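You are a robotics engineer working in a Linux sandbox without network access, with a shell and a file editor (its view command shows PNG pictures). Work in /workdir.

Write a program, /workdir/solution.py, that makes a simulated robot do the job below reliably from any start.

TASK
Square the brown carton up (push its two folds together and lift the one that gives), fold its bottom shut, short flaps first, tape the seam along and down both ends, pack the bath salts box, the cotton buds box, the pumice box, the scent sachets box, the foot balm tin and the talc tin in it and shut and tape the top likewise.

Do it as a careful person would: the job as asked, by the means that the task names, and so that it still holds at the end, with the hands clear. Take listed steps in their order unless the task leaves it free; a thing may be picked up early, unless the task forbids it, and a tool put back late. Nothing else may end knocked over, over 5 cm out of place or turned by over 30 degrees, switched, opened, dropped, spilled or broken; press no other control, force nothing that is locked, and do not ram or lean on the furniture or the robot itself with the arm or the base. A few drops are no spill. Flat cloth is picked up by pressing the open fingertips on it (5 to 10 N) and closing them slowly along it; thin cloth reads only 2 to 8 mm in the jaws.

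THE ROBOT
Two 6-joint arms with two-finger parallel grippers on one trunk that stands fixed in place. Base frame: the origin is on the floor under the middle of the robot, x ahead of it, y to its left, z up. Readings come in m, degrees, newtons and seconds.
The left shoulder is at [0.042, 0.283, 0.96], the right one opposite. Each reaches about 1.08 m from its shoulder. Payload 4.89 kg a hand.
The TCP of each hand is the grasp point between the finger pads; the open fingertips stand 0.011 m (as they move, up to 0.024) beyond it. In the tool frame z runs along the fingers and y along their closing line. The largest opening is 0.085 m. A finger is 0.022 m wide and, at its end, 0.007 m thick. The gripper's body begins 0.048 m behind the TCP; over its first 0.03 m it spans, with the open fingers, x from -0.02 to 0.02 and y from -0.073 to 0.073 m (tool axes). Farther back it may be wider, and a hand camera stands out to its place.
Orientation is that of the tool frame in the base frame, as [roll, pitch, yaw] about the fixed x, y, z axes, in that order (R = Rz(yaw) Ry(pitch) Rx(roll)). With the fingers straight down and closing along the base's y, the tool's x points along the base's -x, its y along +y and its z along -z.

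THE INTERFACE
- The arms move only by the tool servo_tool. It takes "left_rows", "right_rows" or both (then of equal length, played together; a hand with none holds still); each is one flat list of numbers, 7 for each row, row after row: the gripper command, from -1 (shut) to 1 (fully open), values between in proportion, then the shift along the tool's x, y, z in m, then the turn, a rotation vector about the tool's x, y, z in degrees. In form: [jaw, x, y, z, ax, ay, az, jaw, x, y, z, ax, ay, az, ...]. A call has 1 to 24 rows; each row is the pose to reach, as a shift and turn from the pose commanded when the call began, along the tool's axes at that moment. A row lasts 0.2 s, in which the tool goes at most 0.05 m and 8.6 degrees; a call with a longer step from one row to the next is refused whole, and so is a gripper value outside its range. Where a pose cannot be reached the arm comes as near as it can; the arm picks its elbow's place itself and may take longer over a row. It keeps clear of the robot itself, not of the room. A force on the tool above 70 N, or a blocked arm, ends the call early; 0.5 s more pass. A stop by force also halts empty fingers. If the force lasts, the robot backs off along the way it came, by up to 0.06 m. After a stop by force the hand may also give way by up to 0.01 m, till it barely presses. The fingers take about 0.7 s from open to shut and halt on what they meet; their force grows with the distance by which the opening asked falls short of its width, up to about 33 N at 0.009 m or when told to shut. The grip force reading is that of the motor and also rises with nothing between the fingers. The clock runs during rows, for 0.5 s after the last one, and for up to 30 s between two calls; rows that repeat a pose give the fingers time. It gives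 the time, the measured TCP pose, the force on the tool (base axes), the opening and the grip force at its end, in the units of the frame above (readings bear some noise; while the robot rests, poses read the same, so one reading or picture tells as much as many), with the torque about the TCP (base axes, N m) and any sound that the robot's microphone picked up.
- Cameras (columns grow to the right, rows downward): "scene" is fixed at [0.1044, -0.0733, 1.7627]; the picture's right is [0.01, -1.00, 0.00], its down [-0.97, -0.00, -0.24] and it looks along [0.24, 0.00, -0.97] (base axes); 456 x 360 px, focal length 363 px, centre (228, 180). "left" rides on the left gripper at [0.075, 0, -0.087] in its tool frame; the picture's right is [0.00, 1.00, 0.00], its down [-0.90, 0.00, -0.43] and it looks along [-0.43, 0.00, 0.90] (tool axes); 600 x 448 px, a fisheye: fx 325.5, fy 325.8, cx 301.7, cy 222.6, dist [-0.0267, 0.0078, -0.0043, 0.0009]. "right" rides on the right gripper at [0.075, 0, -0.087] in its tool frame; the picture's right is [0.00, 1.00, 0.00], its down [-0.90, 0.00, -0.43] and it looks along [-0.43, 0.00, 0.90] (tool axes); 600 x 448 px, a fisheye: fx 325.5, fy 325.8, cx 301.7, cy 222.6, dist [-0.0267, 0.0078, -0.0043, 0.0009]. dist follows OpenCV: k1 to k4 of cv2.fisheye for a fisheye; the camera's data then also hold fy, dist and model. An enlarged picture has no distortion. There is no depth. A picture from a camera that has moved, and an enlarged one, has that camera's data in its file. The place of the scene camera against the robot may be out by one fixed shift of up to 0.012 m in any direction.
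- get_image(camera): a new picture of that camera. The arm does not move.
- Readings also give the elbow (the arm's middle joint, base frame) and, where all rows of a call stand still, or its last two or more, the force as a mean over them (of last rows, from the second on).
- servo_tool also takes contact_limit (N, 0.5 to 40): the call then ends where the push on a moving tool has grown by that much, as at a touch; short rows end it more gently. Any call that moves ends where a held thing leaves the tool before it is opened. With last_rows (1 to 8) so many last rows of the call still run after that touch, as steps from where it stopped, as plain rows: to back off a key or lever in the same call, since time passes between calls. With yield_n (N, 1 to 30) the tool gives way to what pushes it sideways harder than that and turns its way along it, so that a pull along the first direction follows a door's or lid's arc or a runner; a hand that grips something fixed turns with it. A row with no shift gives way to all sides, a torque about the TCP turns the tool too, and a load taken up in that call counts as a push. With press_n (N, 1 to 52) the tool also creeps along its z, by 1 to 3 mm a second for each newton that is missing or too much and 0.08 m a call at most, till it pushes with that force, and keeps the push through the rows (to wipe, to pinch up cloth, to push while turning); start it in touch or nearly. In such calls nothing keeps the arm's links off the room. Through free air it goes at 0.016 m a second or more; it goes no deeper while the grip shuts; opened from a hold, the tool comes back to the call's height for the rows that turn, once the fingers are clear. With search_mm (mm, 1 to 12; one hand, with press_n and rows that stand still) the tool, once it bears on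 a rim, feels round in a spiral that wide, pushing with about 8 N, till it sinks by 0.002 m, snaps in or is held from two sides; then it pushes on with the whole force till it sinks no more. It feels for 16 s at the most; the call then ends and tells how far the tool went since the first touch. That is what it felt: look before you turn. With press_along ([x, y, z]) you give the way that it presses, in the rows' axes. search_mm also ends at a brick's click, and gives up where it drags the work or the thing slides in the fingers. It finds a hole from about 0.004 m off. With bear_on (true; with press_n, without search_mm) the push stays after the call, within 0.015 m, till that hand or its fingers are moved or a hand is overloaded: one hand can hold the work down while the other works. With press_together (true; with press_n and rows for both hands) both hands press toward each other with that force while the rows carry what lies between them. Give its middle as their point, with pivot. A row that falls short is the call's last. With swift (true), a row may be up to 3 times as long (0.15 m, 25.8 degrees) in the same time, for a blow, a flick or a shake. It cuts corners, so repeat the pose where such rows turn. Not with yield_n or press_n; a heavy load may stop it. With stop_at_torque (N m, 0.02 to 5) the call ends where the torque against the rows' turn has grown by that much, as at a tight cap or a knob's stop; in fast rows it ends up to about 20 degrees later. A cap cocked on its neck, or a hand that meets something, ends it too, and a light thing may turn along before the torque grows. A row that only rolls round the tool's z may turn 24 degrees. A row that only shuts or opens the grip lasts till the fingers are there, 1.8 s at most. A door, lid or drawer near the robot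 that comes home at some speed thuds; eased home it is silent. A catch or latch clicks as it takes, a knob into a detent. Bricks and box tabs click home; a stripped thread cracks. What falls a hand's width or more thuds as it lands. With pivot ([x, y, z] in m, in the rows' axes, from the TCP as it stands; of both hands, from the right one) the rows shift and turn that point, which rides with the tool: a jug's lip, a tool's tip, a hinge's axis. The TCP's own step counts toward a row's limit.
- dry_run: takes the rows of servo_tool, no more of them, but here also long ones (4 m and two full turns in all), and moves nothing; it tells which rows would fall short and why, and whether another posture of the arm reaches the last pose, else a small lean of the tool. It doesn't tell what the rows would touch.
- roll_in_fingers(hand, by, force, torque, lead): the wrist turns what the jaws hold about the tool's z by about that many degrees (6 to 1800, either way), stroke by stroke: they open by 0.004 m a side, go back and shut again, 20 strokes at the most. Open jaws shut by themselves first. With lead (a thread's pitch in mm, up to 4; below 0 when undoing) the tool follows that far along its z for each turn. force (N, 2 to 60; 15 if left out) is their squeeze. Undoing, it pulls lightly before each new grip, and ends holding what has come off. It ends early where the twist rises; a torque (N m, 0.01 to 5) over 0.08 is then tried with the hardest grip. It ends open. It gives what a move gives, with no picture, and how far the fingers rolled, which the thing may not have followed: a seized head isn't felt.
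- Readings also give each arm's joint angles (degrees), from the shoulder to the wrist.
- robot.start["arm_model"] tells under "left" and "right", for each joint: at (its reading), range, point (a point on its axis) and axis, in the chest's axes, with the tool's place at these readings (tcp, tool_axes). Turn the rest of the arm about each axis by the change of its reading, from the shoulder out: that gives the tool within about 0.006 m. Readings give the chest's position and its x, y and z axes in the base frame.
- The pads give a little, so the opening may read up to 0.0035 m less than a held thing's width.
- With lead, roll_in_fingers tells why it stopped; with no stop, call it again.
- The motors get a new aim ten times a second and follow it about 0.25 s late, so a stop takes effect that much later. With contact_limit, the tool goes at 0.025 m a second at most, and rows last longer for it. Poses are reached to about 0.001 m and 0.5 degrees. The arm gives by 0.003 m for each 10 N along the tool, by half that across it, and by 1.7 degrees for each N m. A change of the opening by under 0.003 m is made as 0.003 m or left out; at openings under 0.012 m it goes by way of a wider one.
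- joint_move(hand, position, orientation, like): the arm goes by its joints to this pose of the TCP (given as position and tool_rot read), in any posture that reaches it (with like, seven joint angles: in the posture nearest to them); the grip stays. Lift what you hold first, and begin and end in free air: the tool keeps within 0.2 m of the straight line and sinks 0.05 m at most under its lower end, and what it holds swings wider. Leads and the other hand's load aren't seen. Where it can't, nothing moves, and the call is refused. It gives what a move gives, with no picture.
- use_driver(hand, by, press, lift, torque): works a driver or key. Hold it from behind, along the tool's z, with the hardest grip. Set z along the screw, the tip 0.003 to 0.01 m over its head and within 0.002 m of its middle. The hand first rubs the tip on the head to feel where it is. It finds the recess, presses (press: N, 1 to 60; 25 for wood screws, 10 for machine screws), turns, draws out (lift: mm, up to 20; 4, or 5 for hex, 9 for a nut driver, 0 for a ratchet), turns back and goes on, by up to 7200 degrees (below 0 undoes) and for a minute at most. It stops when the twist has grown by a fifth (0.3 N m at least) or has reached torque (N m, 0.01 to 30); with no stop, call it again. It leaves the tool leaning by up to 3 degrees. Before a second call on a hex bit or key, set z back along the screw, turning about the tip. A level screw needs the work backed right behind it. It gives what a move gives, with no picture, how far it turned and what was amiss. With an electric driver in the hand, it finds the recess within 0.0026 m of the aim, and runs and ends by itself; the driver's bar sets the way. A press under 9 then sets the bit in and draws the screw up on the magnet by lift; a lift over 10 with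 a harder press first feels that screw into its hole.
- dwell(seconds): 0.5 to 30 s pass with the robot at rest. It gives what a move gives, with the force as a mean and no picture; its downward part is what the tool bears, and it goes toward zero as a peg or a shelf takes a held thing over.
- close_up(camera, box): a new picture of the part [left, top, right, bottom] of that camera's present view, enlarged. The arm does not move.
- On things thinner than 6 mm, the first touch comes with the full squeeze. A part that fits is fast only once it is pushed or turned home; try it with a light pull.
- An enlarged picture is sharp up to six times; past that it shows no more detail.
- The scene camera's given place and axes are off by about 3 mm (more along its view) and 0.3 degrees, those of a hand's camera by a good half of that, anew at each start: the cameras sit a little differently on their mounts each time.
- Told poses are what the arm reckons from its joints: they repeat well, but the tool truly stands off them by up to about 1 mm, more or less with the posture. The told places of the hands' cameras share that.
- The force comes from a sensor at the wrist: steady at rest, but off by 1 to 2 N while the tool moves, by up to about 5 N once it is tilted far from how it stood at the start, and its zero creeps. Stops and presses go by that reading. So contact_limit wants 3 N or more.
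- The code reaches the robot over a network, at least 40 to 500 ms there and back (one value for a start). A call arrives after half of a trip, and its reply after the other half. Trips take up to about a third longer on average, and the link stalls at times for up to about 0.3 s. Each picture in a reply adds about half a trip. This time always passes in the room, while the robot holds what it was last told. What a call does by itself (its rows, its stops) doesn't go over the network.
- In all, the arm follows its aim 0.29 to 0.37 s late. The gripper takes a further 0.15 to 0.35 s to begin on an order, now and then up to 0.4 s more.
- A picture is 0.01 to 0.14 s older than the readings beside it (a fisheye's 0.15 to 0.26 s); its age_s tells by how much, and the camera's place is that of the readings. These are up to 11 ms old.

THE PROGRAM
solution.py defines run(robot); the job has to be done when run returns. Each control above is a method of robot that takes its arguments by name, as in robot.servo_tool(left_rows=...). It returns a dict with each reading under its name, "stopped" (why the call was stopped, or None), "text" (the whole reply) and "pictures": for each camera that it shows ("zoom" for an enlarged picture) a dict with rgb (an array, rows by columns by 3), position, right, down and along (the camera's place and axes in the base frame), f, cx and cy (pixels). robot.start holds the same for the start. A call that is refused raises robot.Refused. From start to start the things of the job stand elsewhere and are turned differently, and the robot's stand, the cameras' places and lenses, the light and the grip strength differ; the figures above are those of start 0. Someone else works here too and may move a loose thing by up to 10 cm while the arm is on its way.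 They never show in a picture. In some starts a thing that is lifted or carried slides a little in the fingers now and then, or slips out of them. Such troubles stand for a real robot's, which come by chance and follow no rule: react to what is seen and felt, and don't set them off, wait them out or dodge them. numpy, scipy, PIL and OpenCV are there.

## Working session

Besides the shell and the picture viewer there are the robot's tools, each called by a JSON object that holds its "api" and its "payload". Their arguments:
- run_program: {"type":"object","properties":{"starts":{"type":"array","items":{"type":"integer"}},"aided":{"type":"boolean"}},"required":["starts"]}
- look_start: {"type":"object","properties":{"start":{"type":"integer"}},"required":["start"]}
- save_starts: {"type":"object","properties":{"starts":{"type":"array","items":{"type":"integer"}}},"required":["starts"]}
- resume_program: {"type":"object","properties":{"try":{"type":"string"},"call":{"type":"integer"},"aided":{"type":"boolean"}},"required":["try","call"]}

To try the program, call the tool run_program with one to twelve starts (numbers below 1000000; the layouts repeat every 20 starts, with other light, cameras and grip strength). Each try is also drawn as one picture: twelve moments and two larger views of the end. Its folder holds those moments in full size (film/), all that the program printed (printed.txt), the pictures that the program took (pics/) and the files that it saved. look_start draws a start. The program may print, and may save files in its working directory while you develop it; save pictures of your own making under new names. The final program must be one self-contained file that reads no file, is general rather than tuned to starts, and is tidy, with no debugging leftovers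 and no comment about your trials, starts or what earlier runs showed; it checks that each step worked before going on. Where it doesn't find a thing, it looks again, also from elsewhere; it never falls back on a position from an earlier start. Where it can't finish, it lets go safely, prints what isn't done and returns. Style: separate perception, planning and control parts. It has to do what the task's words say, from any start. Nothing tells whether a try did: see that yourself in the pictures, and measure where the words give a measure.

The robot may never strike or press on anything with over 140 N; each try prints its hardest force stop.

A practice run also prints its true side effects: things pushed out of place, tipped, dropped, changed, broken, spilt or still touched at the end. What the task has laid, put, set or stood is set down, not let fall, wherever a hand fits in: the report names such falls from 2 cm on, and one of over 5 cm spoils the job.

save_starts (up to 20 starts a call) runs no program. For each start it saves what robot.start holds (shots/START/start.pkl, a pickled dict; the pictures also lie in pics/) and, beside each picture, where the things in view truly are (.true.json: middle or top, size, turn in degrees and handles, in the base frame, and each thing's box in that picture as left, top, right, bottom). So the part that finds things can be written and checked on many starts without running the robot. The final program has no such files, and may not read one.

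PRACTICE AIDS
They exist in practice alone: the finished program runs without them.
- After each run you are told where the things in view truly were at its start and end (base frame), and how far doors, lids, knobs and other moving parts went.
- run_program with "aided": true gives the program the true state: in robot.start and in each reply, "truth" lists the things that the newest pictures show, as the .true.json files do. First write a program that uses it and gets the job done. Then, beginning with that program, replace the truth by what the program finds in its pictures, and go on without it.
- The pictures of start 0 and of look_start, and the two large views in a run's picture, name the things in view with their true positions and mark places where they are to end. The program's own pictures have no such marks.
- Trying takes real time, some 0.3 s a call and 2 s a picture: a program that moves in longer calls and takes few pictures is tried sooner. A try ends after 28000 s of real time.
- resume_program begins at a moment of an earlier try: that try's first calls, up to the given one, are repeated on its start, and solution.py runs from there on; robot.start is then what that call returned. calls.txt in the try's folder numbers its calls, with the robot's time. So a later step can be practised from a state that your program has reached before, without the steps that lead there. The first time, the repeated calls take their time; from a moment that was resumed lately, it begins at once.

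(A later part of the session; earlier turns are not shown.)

```bash
cd /workdir && cat src/s4_arm.py src/s5_moves.py
```

```text
# ======================================================================================
# Planning: the arms and what they must keep clear of
# ======================================================================================

SIDE = {"left": 1.0, "right": -1.0}
SHOULDER = {hand: np.array([0.06, 0.42 * side, 0.96]) for hand, side in SIDE.items()}
UPPER_ARM, FOREARM, WRIST_OFFSET, WRIST, HAND_LENGTH = 0.425, 0.3922, 0.1337, 0.100, 0.242
JOINT_LOW = np.array([-165.0, -90, 12, -62, -168, -172])
JOINT_HIGH = np.array([165.0, 108, 160, 269, 168, 172])
PARKED = np.array([-30.0, -15, 80, 65, 90, -30])       # high up, beside the work
LEAST_SWING = 10        # nearer to zero the wrist locks
MOST_OPEN = 0.085
LINK_MARGIN = 0.008     # the robot halts by itself before its links meet
TRUNK = [Box(pose((-0.12, 0, 0.4)), np.array([0.3, 0.7, 0.405])),       # deck
         Box(pose((-0.063, 0, 1.3)), np.array([0.035, 0.035, 0.5])),    # mast
         Box(pose((0, 0, 1.8)), np.array([0.2, 0.2, 0.1]))]             # scene camera


def finger_length(opening):
    """How far the fingertips stand beyond the TCP."""
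    return np.interp(opening, [0, 0.0425, 0.051, 0.06, 0.073, MOST_OPEN], [0.0235, 0.0215, 0.0206, 0.0187, 0.0155, 0.011])


def forward(hand, joints):
    """Tool poses for rows of six joint angles, the links as (start, end, radius, balls), and a box round the upper arm."""
    side = SIDE[hand]
    pan, lift, elbow, pitch, swing, roll = np.moveaxis(joints, -1, 0)[..., None]
    out, across = X * cos(pan) - side * Y * sin(pan), Y * cos(pan) + side * X * sin(pan)
    upper, fore, wrist = (out * sin(a) + Z * cos(a) for a in (lift, lift + elbow, lift + elbow - pitch + 90))
    inward = -side * across
    shoulder = SHOULDER[hand] + 0 * out
    knee = shoulder + UPPER_ARM * upper
    wrist1 = knee + FOREARM * fore
    wrist2 = wrist1 + WRIST_OFFSET * inward
    wrist3 = wrist2 + WRIST * wrist
    z = inward * cos(swing) + np.cross(across, wrist) * sin(swing)
    x = side * np.cross(z, wrist) * sin(roll) - wrist * cos(roll)
    links = (
        (shoulder, shoulder + 0.158 * inward, 0.06, 5),
        (shoulder + 0.138 * inward, shoulder + 0.138 * inward + 0.4 * upper, 0.05, 12),
        (knee + 0.027 * inward, knee + 0.147 * inward, 0.055, 4),
        (knee + 0.007 * inward + 0.01 * fore, wrist1 + 0.007 * inward, 0.039, 14),
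        (wrist1 - 0.013 * inward, wrist1 + 0.127 * inward, 0.041, 6),
        (wrist2 - 0.01 * wrist, wrist2 + 0.11 * wrist, 0.041, 5),
        (wrist3 - 0.02 * z, wrist3 + 0.06 * z, 0.041, 4),
    )
    hull = pose((shoulder + knee) / 2 + 0.144 * inward, np.stack([upper, inward, np.cross(upper, inward)], -1))
    return pose(wrist3 + HAND_LENGTH * z, np.stack([x, np.cross(z, x), z], -1)), links, Box(hull, np.array([0.245, 0.086, 0.072]))


def inverse(hand, tools, bend=1):
    """Joint angles for tool poses, with the elbow up and the wrist bent either way; NaN if out of reach."""
    side, x, z = SIDE[hand], tools[..., :3, 0], tools[..., :3, 2]

    def dot(a, b):
        return (a * b).sum(-1)

    centre = tools[..., :3, 3] - HAND_LENGTH * z - SHOULDER[hand]
    with np.errstate(invalid="ignore", divide="ignore"):
        heading = np.arctan2(centre[..., 1], centre[..., 0])
        heading = heading + side * np.arcsin(WRIST_OFFSET / np.linalg.norm(centre[..., :2], axis=-1))
        out = X * np.cos(heading)[..., None] + Y * np.sin(heading)[..., None]
        across = np.cross(Z, out)
        wrist = np.expand_dims(bend, -1) * unit(np.cross(z, across))
        reach, rise = dot(centre - WRIST * wrist, out), (centre - WRIST * wrist)[..., 2]
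        elbow = np.arccos((reach ** 2 + rise ** 2 - UPPER_ARM ** 2 - FOREARM ** 2) / (2 * UPPER_ARM * FOREARM))
        lift = np.arctan2(reach, rise) - np.arctan2(FOREARM * np.sin(elbow), UPPER_ARM + FOREARM * np.cos(elbow))
        pitch = lift + elbow + np.pi / 2 - np.arctan2(dot(wrist, out), wrist[..., 2])
        swing = bend * np.arccos(-side * dot(across, z))
        roll = np.arctan2(side * dot(np.cross(z, wrist), x), -dot(wrist, x))
        joints = np.degrees(np.stack([-side * heading, lift, elbow, pitch, swing, roll], -1))
        joints[..., 3] = (joints[..., 3] + 76.5) % 360 - 76.5
    return joints


def joint_room(joints):
    """What is left before a joint meets its limit; a degree counts as two millimetres."""
    return 0.002 * np.nan_to_num(np.minimum(joints - JOINT_LOW, JOINT_HIGH - joints).min(-1), nan=-90)


@lru_cache(maxsize=None)
def hand_balls(opening):
    """Balls (x, y, z, radius in tool axes) that cover a hand; the last twelve are its fingers."""
    half, tip = opening / 2, finger_length(opening)
    knuckle = np.array([np.interp(opening, [0, 0.05], [0.054, 0.061]),
                        np.interp(opening, [0, 0.05, MOST_OPEN], [-0.066, -0.079, -0.089])])
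    link = np.linspace(knuckle, (half + 0.023, tip - 0.051), 3)
    balls = [(0, 0, -0.16, 0.039), (0, 0, -0.125, 0.039), (0.08, 0, -0.1, 0.021), (0.052, 0, -0.117, 0.01),
             (-0.04, 0, -0.095, 0.018), (-0.04, 0, -0.112, 0.018), (0, 0.02, -0.078, 0.021), (0, -0.02, -0.078, 0.021)]
    balls += [(x, side * y, z, 0.008) for x in (-0.008, 0.008) for side in (1, -1) for y, z in link]
    balls += [(x, side * (half + y), tip - back, r) for x in (-0.005, 0.005) for side in (1, -1)
              for y, back, r in ((0.0065, 0.034, 0.007), (0.0065, 0.019, 0.007), (0.004, 0.005, 0.005))]
    return np.array(balls)


def carried(frames, balls):
    points = apply(frames, balls[..., :3])
    return np.concatenate([points, np.broadcast_to(balls[..., 3:], points.shape[:-1] + (1,))], -1)


def box_gap(balls, boxes):
    """Least gap between a set of balls and some boxes, for each row of balls."""
    gap = np.full(balls.shape[:-2], np.inf)
    for box in boxes:
        over = np.abs(apply(np.linalg.inv(box.frame), balls[..., :3])) - box.half
        distance = np.linalg.norm(np.maximum(over, 0), axis=-1) + np.minimum(over.max(-1), 0)
        gap = np.minimum(gap, (distance - balls[..., 3]).min(-1, initial=np.inf))
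    return gap


def ball_gap(first, second):
    """Least gap between two sets of balls, for each row of them."""
    first, second = np.float32(first), np.float32(second)
    a, b = first[..., :3], second[..., :3]
    square = (a * a).sum(-1)[..., None] + (b * b).sum(-1)[..., None, :] - 2 * a @ np.swapaxes(b, -1, -2)
    return (np.sqrt(np.maximum(square, 0)) - first[..., 3:] - second[..., None, :, 3]).min((-1, -2))


class Arm:
    """One arm in a number of postures, as balls. A load is given as balls in the tool's axes."""

    def __init__(self, hand, joints, openings, load=None):
        tools, links, self.hull = forward(hand, np.nan_to_num(joints))
        self.joints, self.tools = joints, tools
        self.links = np.concatenate([
            np.insert(np.moveaxis(np.linspace(start, end, count), 0, -2), 3, radius + LINK_MARGIN, -1)
            for start, end, radius, count in links], -2)
        self.end = carried(tools, np.array([hand_balls(round(opening, 3)) for opening in np.ravel(openings).tolist()]))
        self.body = np.concatenate([self.links, self.end[:, :-12]], -2)
        if load is not None:
            self.end = np.concatenate([self.end, carried(tools, load)], -2)
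        self.balls = np.concatenate([self.links, self.end], -2)
        self.wide = carried(tools, hand_balls(MOST_OPEN))

    def gap(self, other):
        """The robot itself takes its fingers for open and its upper arms for boxes."""
        gaps = [ball_gap(self.balls, other.balls)]
        for one, two in ((self, other), (other, self)):
            gaps += [ball_gap(one.wide, two.links), box_gap(one.links[:, 17:], [two.hull]), box_gap(one.wide, [two.hull]) - LINK_MARGIN]
        return np.minimum.reduce(gaps)

    def own_room(self):
        """Clearance from its joints' limits, from itself and from the trunk."""
        return np.minimum.reduce([
            joint_room(self.joints),
            ball_gap(self.end, self.links[:, :35]) + LINK_MARGIN,
            ball_gap(self.links[:, 35:], self.links[:, :13]),
            box_gap(self.balls[:, 17:], TRUNK)])


def level_room(balls):
    """Clearance from the level of the board."""
    return (balls[..., 2] - balls[..., 3]).min(-1) - BOARD_Z


def behind(board, frames):
    """The space behind the work, where the leaflet leans. It is left alone, but for where a good stands in it."""
    places = [y for frame in frames for x, y in [(np.linalg.inv(board) @ frame)[:2, 3]] if x > BOARD_HALF[0] and y < 0]
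    ends = np.array([max(places, default=-0.52) + 0.06, 0.2])
    middle, half = board @ pose(ends.mean() * Y), np.ptp(ends) / 2
    return [Box(middle @ pose((0.2425, 0, 0.1245)) @ turned(Y, 27) @ pose(0.04 * X), np.array([0.04, half, 0.149])),
            Box(middle @ pose((0.38, 0, 0.122)), np.array([0.07, half, 0.135]))]


# ======================================================================================
# Planning: the hand poses of each step, in the frame of the thing worked on
# ======================================================================================

Key = namedtuple("Key", "tool opening")

# One way to do a step. phases is a list of lists of rows; a row gives a Key for one hand or both.
# bends tells for each hand which way its wrist is bent, load what the left hand holds.
Option = namedtuple("Option", "phases bends style load", defaults=(None, None))
UNBENT = {"left": 1, "right": 1}


def fingertips(point, back, camera_side, opening):
    """The hand with the middle of its fingertips at point, its wrist toward back."""
    z = -unit(back)
    x = unit(camera_side - z * (camera_side @ z))
    return Key(pose(point - z * finger_length(opening), np.column_stack([x, np.cross(z, x), z])), opening)


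def leaning(out, angle):
    """The upright leant toward a level direction, and that direction dipped by as much."""
    return Z * cos(angle) + out * sin(angle), out * cos(angle) - Z * sin(angle)


def moved(key, shift=0 * Z, opening=None):
    return Key(pose(shift) @ key.tool, key.opening if opening is None else opening)


def raised(row, height):
    return {hand: moved(key, height * Z) for hand, key in row.items()}


def within(frame, rows):
    return [{hand: Key(frame @ key.tool, key.opening) for hand, key in row.items()} for row in rows]


# ---- The flat carton

CREASE = np.array([HALF_WIDTH - HALF_LENGTH, 0, CARD])      # between the two lower panels

# The angles of the long and the short lower panel to the board, and the squeeze on each fold.
# The creases spring back, so the carton is bent well past square.
SQUARING = stages((0, 2, 0, 0.0035), (4, 10, 0, 0.003), (6, 22, 0, 0.001), (4, 30, 5, 0.001), (5, 33, 20, 0.001),
                  (7, 35, 40, 0.001), (4, 38, 52, 0.001), (6, 42, 68, 0.001), (6, 45, 85, 0.001), (2, 46, 89, 0.001))
LOWERING = stages((0, 46, 89, 0.001), (7, 38, 70, 0.001), (9, 20, 70, 0.001), (7, 6, 72, 0.001), (2, 3, 66, 0))


def squaring_option(hands):
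    """The first hand takes the fold that gives: ready, beside, push, lift, lower, leave."""
    def row(long_angle, short_angle, squeeze):
        giving = CREASE + 2 * HALF_LENGTH * (X * cos(long_angle) + Z * sin(long_angle))
        other = CREASE + 2 * HALF_WIDTH * (Z * sin(short_angle) - X * cos(short_angle))
        outward = unit(giving - other) * (CARD * sin((long_angle + short_angle) / 2) - squeeze)
        keys = []
        for fold, end, angle, below in ((giving + outward, X, short_angle, 0.0025), (other - outward, -X, long_angle, 0.0015)):
            back, out = leaning(end, max(0.0, angle - 70))
            keys.append(fingertips(fold + 0.011 * out - below * back, back, out, 0.051))
        return dict(zip(hands, keys))

    beside, lowered = row(0.3, 0, -0.011), row(*LOWERING[-1])
    leave = [{hand: moved(lowered[hand], (out, 0, up)) for hand, (out, up) in zip(hands, shifts)}
             for shifts in (((0.015, 0), (-0.04, 0)), ((0.015, 0.06), (-0.06, 0.01)), ((0.015, 0.15), (-0.06, 0.06)))]
    return Option([[raised(beside, 0.06)], [beside], [row(0.3, 0, SQUARING[0][2])],
                   [row(*values) for values in SQUARING], [row(*values) for values in LOWERING], leave], UNBENT)


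# ---- Carrying and turning the carton

def carrying(start, end, share, lift=0.0):
    """The carton's frame on its way between two resting places, which may lie a quarter roll apart."""
    first, last, roll = start.frame(), end.frame(), end.roll - start.roll
    frame = blend(first, last, share)
    if roll:
        frame[2, 3] = BOARD_Z + start.height() * cos(90 * share) + end.height() * sin(90 * share)
    return pose(lift * Z) @ frame @ turned(X, roll * share)


Clasp = namedtuple("Clasp", "roll lean camera bend")


def clasp(hand, style, gap):
    """A hand's fingertips on the middle of its end wall, in the carton's frame."""
    out = -SIDE[hand] * X
    back, under = (turned(X, style.roll)[:3, :3] @ way for way in leaning(out, style.lean))
    return fingertips(out * (HALF_LENGTH + CARD + gap) + 0.011 * under, back, style.camera * under, 0.055)


def clasp_option(styles, roll=0):
    """In the frame of a carton that has been rolled since it was clasped: ready, beside, in touch."""
    def row(gap):
        return within(turned(X, roll), [{hand: clasp(hand, style, gap) for hand, style in styles.items()}])[0]

    return Option([[raised(row(0.035), 0.05)], [row(0.03)], [row(0)]], {hand: style.bend for hand, style in styles.items()}, styles)


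def carry_option(start, end, styles, squeeze=0.0025, count=2):
    """In the base frame: ready, beside, clasp, carry in a number of rows, set down, let go, leave."""
    def at(share, lift=0.0):
        return within(carrying(start, end, share, lift), [{hand: clasp(hand, style, -squeeze) for hand, style in styles.items()}])

    first, last = clasp_option(styles), clasp_option(styles, end.roll - start.roll)
    carry = [at(share, 0.006)[0] for share in np.linspace(0, 1, count + 1)]
    return first._replace(phases=[within(start.frame(), phase) for phase in first.phases[:2]] + [at(0), carry, at(1)]
                          + [within(end.frame(), phase) for phase in last.phases[1::-1]])


def clasp_styles(carton, roll, hand):
    """The ways in which a hand can clasp the carton, clear of its flaps, to roll it by some angle."""
    walls = carried(np.linalg.inv(carton.frame()), surface(carton.faces()))
    styles = [Clasp(tilt - roll / 2, lean, camera, bend) for bend in (1, -1) for tilt in (0, -15, 15, -30, 30, -45, 45)
              for lean, camera in ((38, 1), (48, -1), (28, 1), (55, 1), (65, -1))]
    return [style for style in styles if ball_gap(carried(clasp(hand, style, 0).tool, hand_balls(0.055)[:-12]), walls) > 0.006]


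# ---- The flaps. These poses are given in the carton's mouth frame.

def flap_axes(out, angle):
    """The direction from a flap's crease to its edge, and that of its outer face."""
    return leaning(out, -angle)


def short_flaps_option(skew, deepest):
    """Both hands square the carton by its short flaps and fold them: ready, beside, fold, leave."""
    def row(angle, gap=0.0, turn=0.0):
        keys = {}
        for hand in HANDS:
            end = -SIDE[hand] * X
            out = turned(Z, turn)[:3, :3] @ end
            (along, normal), (back, side) = flap_axes(out, angle), leaning(out, 25)
            point = end * HALF_LENGTH - SHORT_DROP * Z + 0.062 * along + normal * (CARD / 2 + gap + 0.011 * abs(side @ normal))
            keys[hand] = fingertips(point, back, side, 0.0595)
        return keys

    fold = stages((0, 0, 0.01, skew), (2, 0, 0, skew), (3, 3, 0, skew), (4, 6, 0, 0), (round(deepest / 5), deepest, 0, 0))
    leave = [row(angle) for angle in np.arange(deepest, 55, -10)] + [raised(row(55, 0.01), 0.06)]
    return Option([[raised(row(0, 0.025, skew), 0.05)], [row(0, 0.025, skew)], [row(*values) for values in fold], leave], UNBENT)


def long_flaps_option(pincher, first, keep_camera, push_camera, bend):
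    """One hand keeps the short flaps down while the other folds a long flap by its end; the first
    then pushes the second long flap and presses both: ready, keep, pinch, fold, cross over, push,
    let go, press, leave. Its fingers barely span the short flaps, so they catch one after the other.
    """
    keeper, end = OTHER[pincher], -SIDE[pincher] * X

    def keep(height, shift=0.0, lean=0):
        point = -0.022 * first * Y + height * Z - shift * end
        return {keeper: fingertips(point, leaning(-end, lean)[0], keep_camera * Y, MOST_OPEN)}

    def pinch(angle, away=0.0, opening=0.0):
        along, normal = flap_axes(first * Y, angle)
        back = along * cos(60) + end * sin(60)
        centre = first * HALF_WIDTH * Y + normal * CARD / 2 + 0.061 * along + 0.103 * end + away * back
        return {pincher: fingertips(centre - finger_length(opening) * back, back, end, opening)}

    def push(angle, gap=0.0, up=0.0):
        along, normal = flap_axes(-first * Y, angle)
        point = -first * (HALF_WIDTH - 0.02) * Y + 0.055 * along + normal * (CARD + gap) + up * Z - 0.01 * end
        return {keeper: fingertips(point, Z, push_camera * X, 0.04)}

    above, over = keep(0.1)[keeper], push(0, 0.015, 0.045)[keeper]
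    cross = [{keeper: Key(blend(above.tool, over.tool, share), over.opening)} for share in (0.5, 1)]
    return Option([
        [{**keep(0.1, 0.007, 16), **pinch(0, 0.07, 0.04)}],
        [{**keep(0.06, 0.007, 16), **pinch(0, 0, 0.04)}, keep(0.028, 0.007, 16), keep(0.026, -0.006, 16), keep(0.012, -0.004), keep(-0.007)],
        [pinch(0)],
        [pinch(angle) for angle in range(5, 71, 5)],
        [keep(0.1)] + cross + [push(0, 0.015)],
        [push(0, 0.007)] + [push(angle) for angle in range(0, 71, 5)],
        [pinch(70, 0, 0.013)] * 3 + [pinch(70, 0.07, 0.013)],
        [push(angle) for angle in (75, 80, 85, 88, 90)],
        [push(90, 0, 0.08)]], {pincher: bend, keeper: 1}, (pincher, keeper))


LONG_FLAPS_OPTIONS = [long_flaps_option(*style) for style in product(HANDS, *[(1, -1)] * 4)]


# ---- The tape. Strokes run from the right hand's end to the left hand's; these poses are given in
# the mouth frame turned round, so that x runs with the stroke.

STROKE = turned(Z, 180)
STROKE_BEND, GUN_TIP = -1, 65
WALL_AT, TOP_AT = HALF_LENGTH + CARD + ROLLER_RADIUS, CARD + ROLLER_RADIUS    # the roller's middle in touch
LEG, WALL_TOP, TOP_START, HAND_OVER, TOP_END = 0.056, -0.014, -0.099, -0.055, 0.107
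START_SLOPE, TOP_SLOPE, LATE_SLOPE, END_SLOPE = 48, 63, 75, 159
GIVE_ALONG, GIVE_ACROSS = 0.0003, 0.002    # m/N at the roller, along and across its line to the grip
GUN_BALLS = np.array([(x, GUN_GRIP[1], 0, 0.017) for x in np.linspace(-0.14, -0.04, 5)]
                     + [(*(GUN_ROLL + 0.028 * (X * cos(a) + Y * sin(a))), 0.032) for a in range(0, 360, 60)]
                     + [(0.1, -0.03, 0, 0.03), (0.128, -0.04, 0, 0.029)])

# The roller's way: along, height, slope. Round a corner it goes clear, as it would catch in the creases.
FIRST_WALL = stages((0, -WALL_AT, -LEG, START_SLOPE), (2, -WALL_AT, -0.005, START_SLOPE))
FIRST_CORNER = stages((0, -WALL_AT - 0.004, -0.003, START_SLOPE), (2, -WALL_AT - 0.003, 0.012, 54), (2, 0.005 - WALL_AT, 0.021, 60),
                      (2, TOP_START, TOP_AT + 0.007, TOP_SLOPE))
EARLY_SEAM = stages((0, TOP_START, TOP_AT, TOP_SLOPE), (2, HAND_OVER, TOP_AT, TOP_SLOPE))
LATE_SEAM = stages((0, HAND_OVER, TOP_AT, TOP_SLOPE), (6, 0.092, TOP_AT, 74), (1, TOP_END, TOP_AT, LATE_SLOPE))
SECOND_CORNER = stages((0, 0.109, TOP_AT + 0.004, 78), (4, 0.121, TOP_AT + 0.002, 105), (4, WALL_AT + 0.006, 0.005, 130),
                       (4, WALL_AT + 0.006, WALL_TOP, END_SLOPE))
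SECOND_WALL = stages((0, WALL_AT, WALL_TOP, END_SLOPE), (2, WALL_AT, -LEG, END_SLOPE))
TEARING = stages((0, WALL_AT + 0.005, -LEG, END_SLOPE), (4, WALL_AT + 0.03, -LEG, 135), (5, WALL_AT + 0.08, 0.03, 125))


def gun_in_hand(lean):
    """The gun's frame in the axes of a hand that took its handle, leaning toward the handle's end."""
    back, side = leaning(-X, lean)
    return np.linalg.inv(fingertips(GUN_GRIP - finger_length(0) * back, back, side, 0).tool)


def gun_hand_space(frame):
    return Box(frame @ pose(GUN_GRIP + (-0.03, 0, 0.1)), np.array([0.085, 0.072, 0.13]))


def gun_options(in_hand, frame):
    """For a gun that rests in a frame, given in that frame: ready, at the handle, tipped, lifted.

    The pads cannot hold the gun level by its handle, so it is tipped on its rim before it leaves the board.
    """
    def row(opening, height=0.0, share=0.0, yaw=0, back=0.0):
        tipped = placed(*(GUN_GRIP - share * back * X), share * yaw) @ turned(X, -share * GUN_TIP) @ pose(-GUN_GRIP)
        height += max(0.0, -GUN_LEVEL - apply(tipped, [GUN_RIM])[0, 2])
        return {"left": Key(pose(height * Z) @ tipped @ np.linalg.inv(in_hand), opening)}

    if upright(frame):
        ways = (0, 0), (25, 0), (25, 0.06), (50, 0), (50, 0.06), (25, 0.11), (50, 0.09), (70, 0.06), (50, 0.15), (-40, 0), (100, 0), (-80, 0)
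        ends = [[[row(0.0, 0.0, share, *way) for share in np.linspace(0, 1, 16)], [row(0.0, 0.07, 1, *way)]] for way in ways]
    else:
        ends = [[[row(0.0)], [{"left": moved(row(0.0)["left"], 0.07 * frame[2, :3])}]]]
    return [Option([[row(0.055, 0.07)], [row(0.055)], *end], {"left": bend}, None, carried(in_hand, GUN_BALLS))
            for bend in (1, -1) for end in ends]


def gun_axes(slope):
    """slope is the angle by which the gun points below the direction of the stroke."""
    return np.column_stack([X * cos(slope) - Z * sin(slope), -X * sin(slope) - Z * cos(slope), Y])


def rolling(in_hand, along, height, slope, push=0 * Z):
    """The left hand with the gun's roller at a place on the seam's plane, pushing with a force."""
    gun = pose(X * along + Z * height, gun_axes(slope)) @ pose(-GUN_ROLLER)
    return {"left": Key(pose(gun_give(slope) @ push) @ gun @ np.linalg.inv(in_hand), 0.0)}


def gun_give(slope):
    """How far the hand must go past the touch for each newton of push."""
    lever = gun_axes(slope) @ unit(GUN_ROLLER - GUN_GRIP)
    return GIVE_ACROSS * np.eye(3) + (GIVE_ALONG - GIVE_ACROSS) * np.outer(lever, lever)


def holding(along, across, heading, lean, camera, opening):
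    """The right hand with the lowest edges of its fingertips on the shut flaps."""
    back, side = leaning(X * cos(heading) + Y * sin(heading), lean)
    return fingertips(np.array([along, across, CARD]) - 0.011 * side, back, camera * side, opening)


def taping_parts(in_hand):
    """Options for the gun's whole way, for the hand that holds both flaps down at first, and for
    the hand that holds the carton from beside the tape once that keeps them shut.
    """
    def gun(*places):
        return [rolling(in_hand, *place) for place in places]

    def helped(keys, rows):
        clear = [key for key in keys if box_gap(carried(key.tool, hand_balls(key.opening)[:-12]), [shut]) > 0.008]
        return [Option([[{**rows[0], "right": moved(key, 0.07 * Z)}], [{"right": moved(key, -0.007 * Z)}]] + [[row] for row in rows[1:]],
                       {"left": STROKE_BEND, "right": bend}, key, load) for key in clear for bend in (1, -1)]

    load, shut = carried(in_hand, GUN_BALLS), Box(pose(-0.1 * Z), np.array([HALF_LENGTH + CARD, HALF_WIDTH + CARD, 0.1 + CARD]))
    before = gun((-WALL_AT - 0.03, -LEG, START_SLOPE), *FIRST_CORNER[::2], EARLY_SEAM[-1])
    after = before[-1:] + gun(LATE_SEAM[3], *SECOND_CORNER[::4], TEARING[0], TEARING[-1])
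    holders = [holding(along + 0.04 * sin(heading), 0, heading, lean, camera, 0.082)
               for heading, along, lean, camera in product((0, -25, -45, -126), (0.06, 0.096), (0, 20, 35, 45), (1, -1))]
    braces = [holding(along, -0.067, heading, lean, camera, 0.013)
              for along, heading, lean, camera in product((-0.04, 0.03), (-60, -90, -120), (35, 50, 65), (1, -1))]
    return ([Option([[row] for row in before + after], {"left": STROKE_BEND}, None, load)],
            helped(holders, before), helped(braces, after))


# ---- The goods

HOVER = 0.01        # from this height a thing is set down by touch
Slot = namedtuple("Slot", "side place entry level")


def good_balls(name):
    length, width, height = GOODS[name].size
    return np.array([(x * (length - height) / 2, y * (width - height) / 2, height / 2, 0.7 * height) for x in (1, -1) for y in (1, -1)])


def good_grip(name, lean, camera):
    """A hand round a good's width, in the good's frame."""
    _, width, height = GOODS[name].size
    back, side = leaning(X, lean)
    return fingertips((height - 0.022 + 0.007 * abs(sin(lean))) * Z, back, camera * side, width)


def pick_option(hand, grip, yaw, spare):
    """In the good's frame, with the fingers wider than it by spare: ready, round it, lifted."""
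    key = Key(turned(Z, yaw) @ grip.tool, grip.opening + spare)
    return Option([[{hand: moved(key, height * Z)}] for height in (0.07, 0, 0.07)], {hand: 1}, grip)


def slot(name, packed):
    """Where a good goes after those packed so far.

    The first two stacks stand against the end walls, and the way in keeps off these.
    """
    order = list(dict.fromkeys(GOODS[each].stack for each in (*packed, name)))
    lengths = [max(good.size[0] for good in GOODS.values() if good.stack == stack) for stack in order]
    index = order.index(GOODS[name].stack)
    side = (-1, 1, 0)[index]
    place = side * (HALF_LENGTH - lengths[index] / 2) if side else (lengths[0] - lengths[1]) / 2
    level = sum(GOODS[each].size[2] for each in packed if GOODS[each].stack == GOODS[name].stack)
    return Slot(side, place, place - side * (0.015 if len(order) < 3 else 0.006), CARD - HALF_HEIGHT + level)


def place_options(name, hand, packed):
    """In the carton's frame: ready, low, over its place, leave."""
    walls = [Box(pose(side * (half + 0.05) * axis + FLAP / 2 * Z), (0.15, 0.15, HALF_HEIGHT + FLAP / 2) - 0.1 * axis)
             for side in (1, -1) for half, axis in ((HALF_LENGTH - 0.002, X), (HALF_WIDTH, Y))]
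    _, place, entry, level = slot(name, packed)
    low, top = level + HOVER, HALF_HEIGHT + FLAP + 0.03
    options = []
    for lean, camera in product(range(-36, 37, 12), (1, -1)):
        grip = good_grip(name, lean, camera)
        keys = [moved(grip, (x, 0, z)) for x, z in ((entry, top), (entry, low), (place, low), (place, top))]
        way = np.linspace(keys[3].tool, moved(keys[2], -HOVER * Z).tool, 6)
        if box_gap(carried(way, hand_balls(0.055)), walls).min() > 0.004:
            options.append(Option([[{hand: key}] for key in keys], {hand: 1}, grip))
    return options


# ---- Sliding things, and setting right those that have fallen

def drag_options(name, shift):
    """In the frame of the flat carton or of the gun, a hand pressed on it slides it: ready, touch, slide, leave."""
    point, options = CREASE + 2 * CARD * Z if name == FLAT else GUN_HUB, []
    for hand, lean, way in product(HANDS, (0, 30), (X, -X, Y, -Y)):
        back, side = leaning(way, lean)
        start = fingertips(point + 0.011 * sin(lean) * Z, back, side, 0.051)
        keys = moved(start, 0.04 * Z), start, moved(start, shift), moved(start, shift + 0.04 * Z)
        options.append(Option([[{hand: key}] for key in keys], {hand: 1}))
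    return options


def tipping(name, frame, angle):
    """The move, in the base frame, that tips a thing which stands on its side over the edge of its underside."""
    way = -frame[:3, 2]
    edge = (frame[:3, 3] + way * RIGID[name].rests[0][2, 3]) * (X + Y) + BOARD_Z * Z
    return pose(edge) @ turned(np.cross(Z, way), angle) @ pose(-edge)


def tipping_options(name, frame, hand, shift=0 * Z):
    """In the base frame, a hand pinches such a thing, slides it, and tips it past its balance:
    ready, round it, pinch, slide and tip, let go, leave.
    """
    width = 2 * HANDLE_HALF[2] if name == GUN else GOODS[name].size[2]
    point = apply(frame, [HANDLE])[0] - 0.008 * Z if name == GUN else apply(frame, [width / 2 * Z])[0]
    options = []
    for bend, lean, camera in product((1, -1), (0, 25, -25), (1, -1)):
        back, side = leaning(np.cross(Z, frame[:3, 2]), lean)
        pinch = fingertips(point, back, camera * side, 0.0 if name == GUN else width - 0.004)
        wide = moved(pinch, opening=width + 0.025)
        tip = [Key(pose(shift) @ tipping(name, frame, angle) @ pinch.tool, pinch.opening) for angle in range(0, 49, 6)]
        loose = moved(tip[-1], opening=width + 0.012)
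        phases = [moved(wide, 0.08 * back)], [wide], [pinch], tip, [loose], [moved(loose, -0.07 * loose.tool[:3, 2])]
        options.append(Option([[{hand: key} for key in phase] for phase in phases], {hand: bend}))
    return options
```

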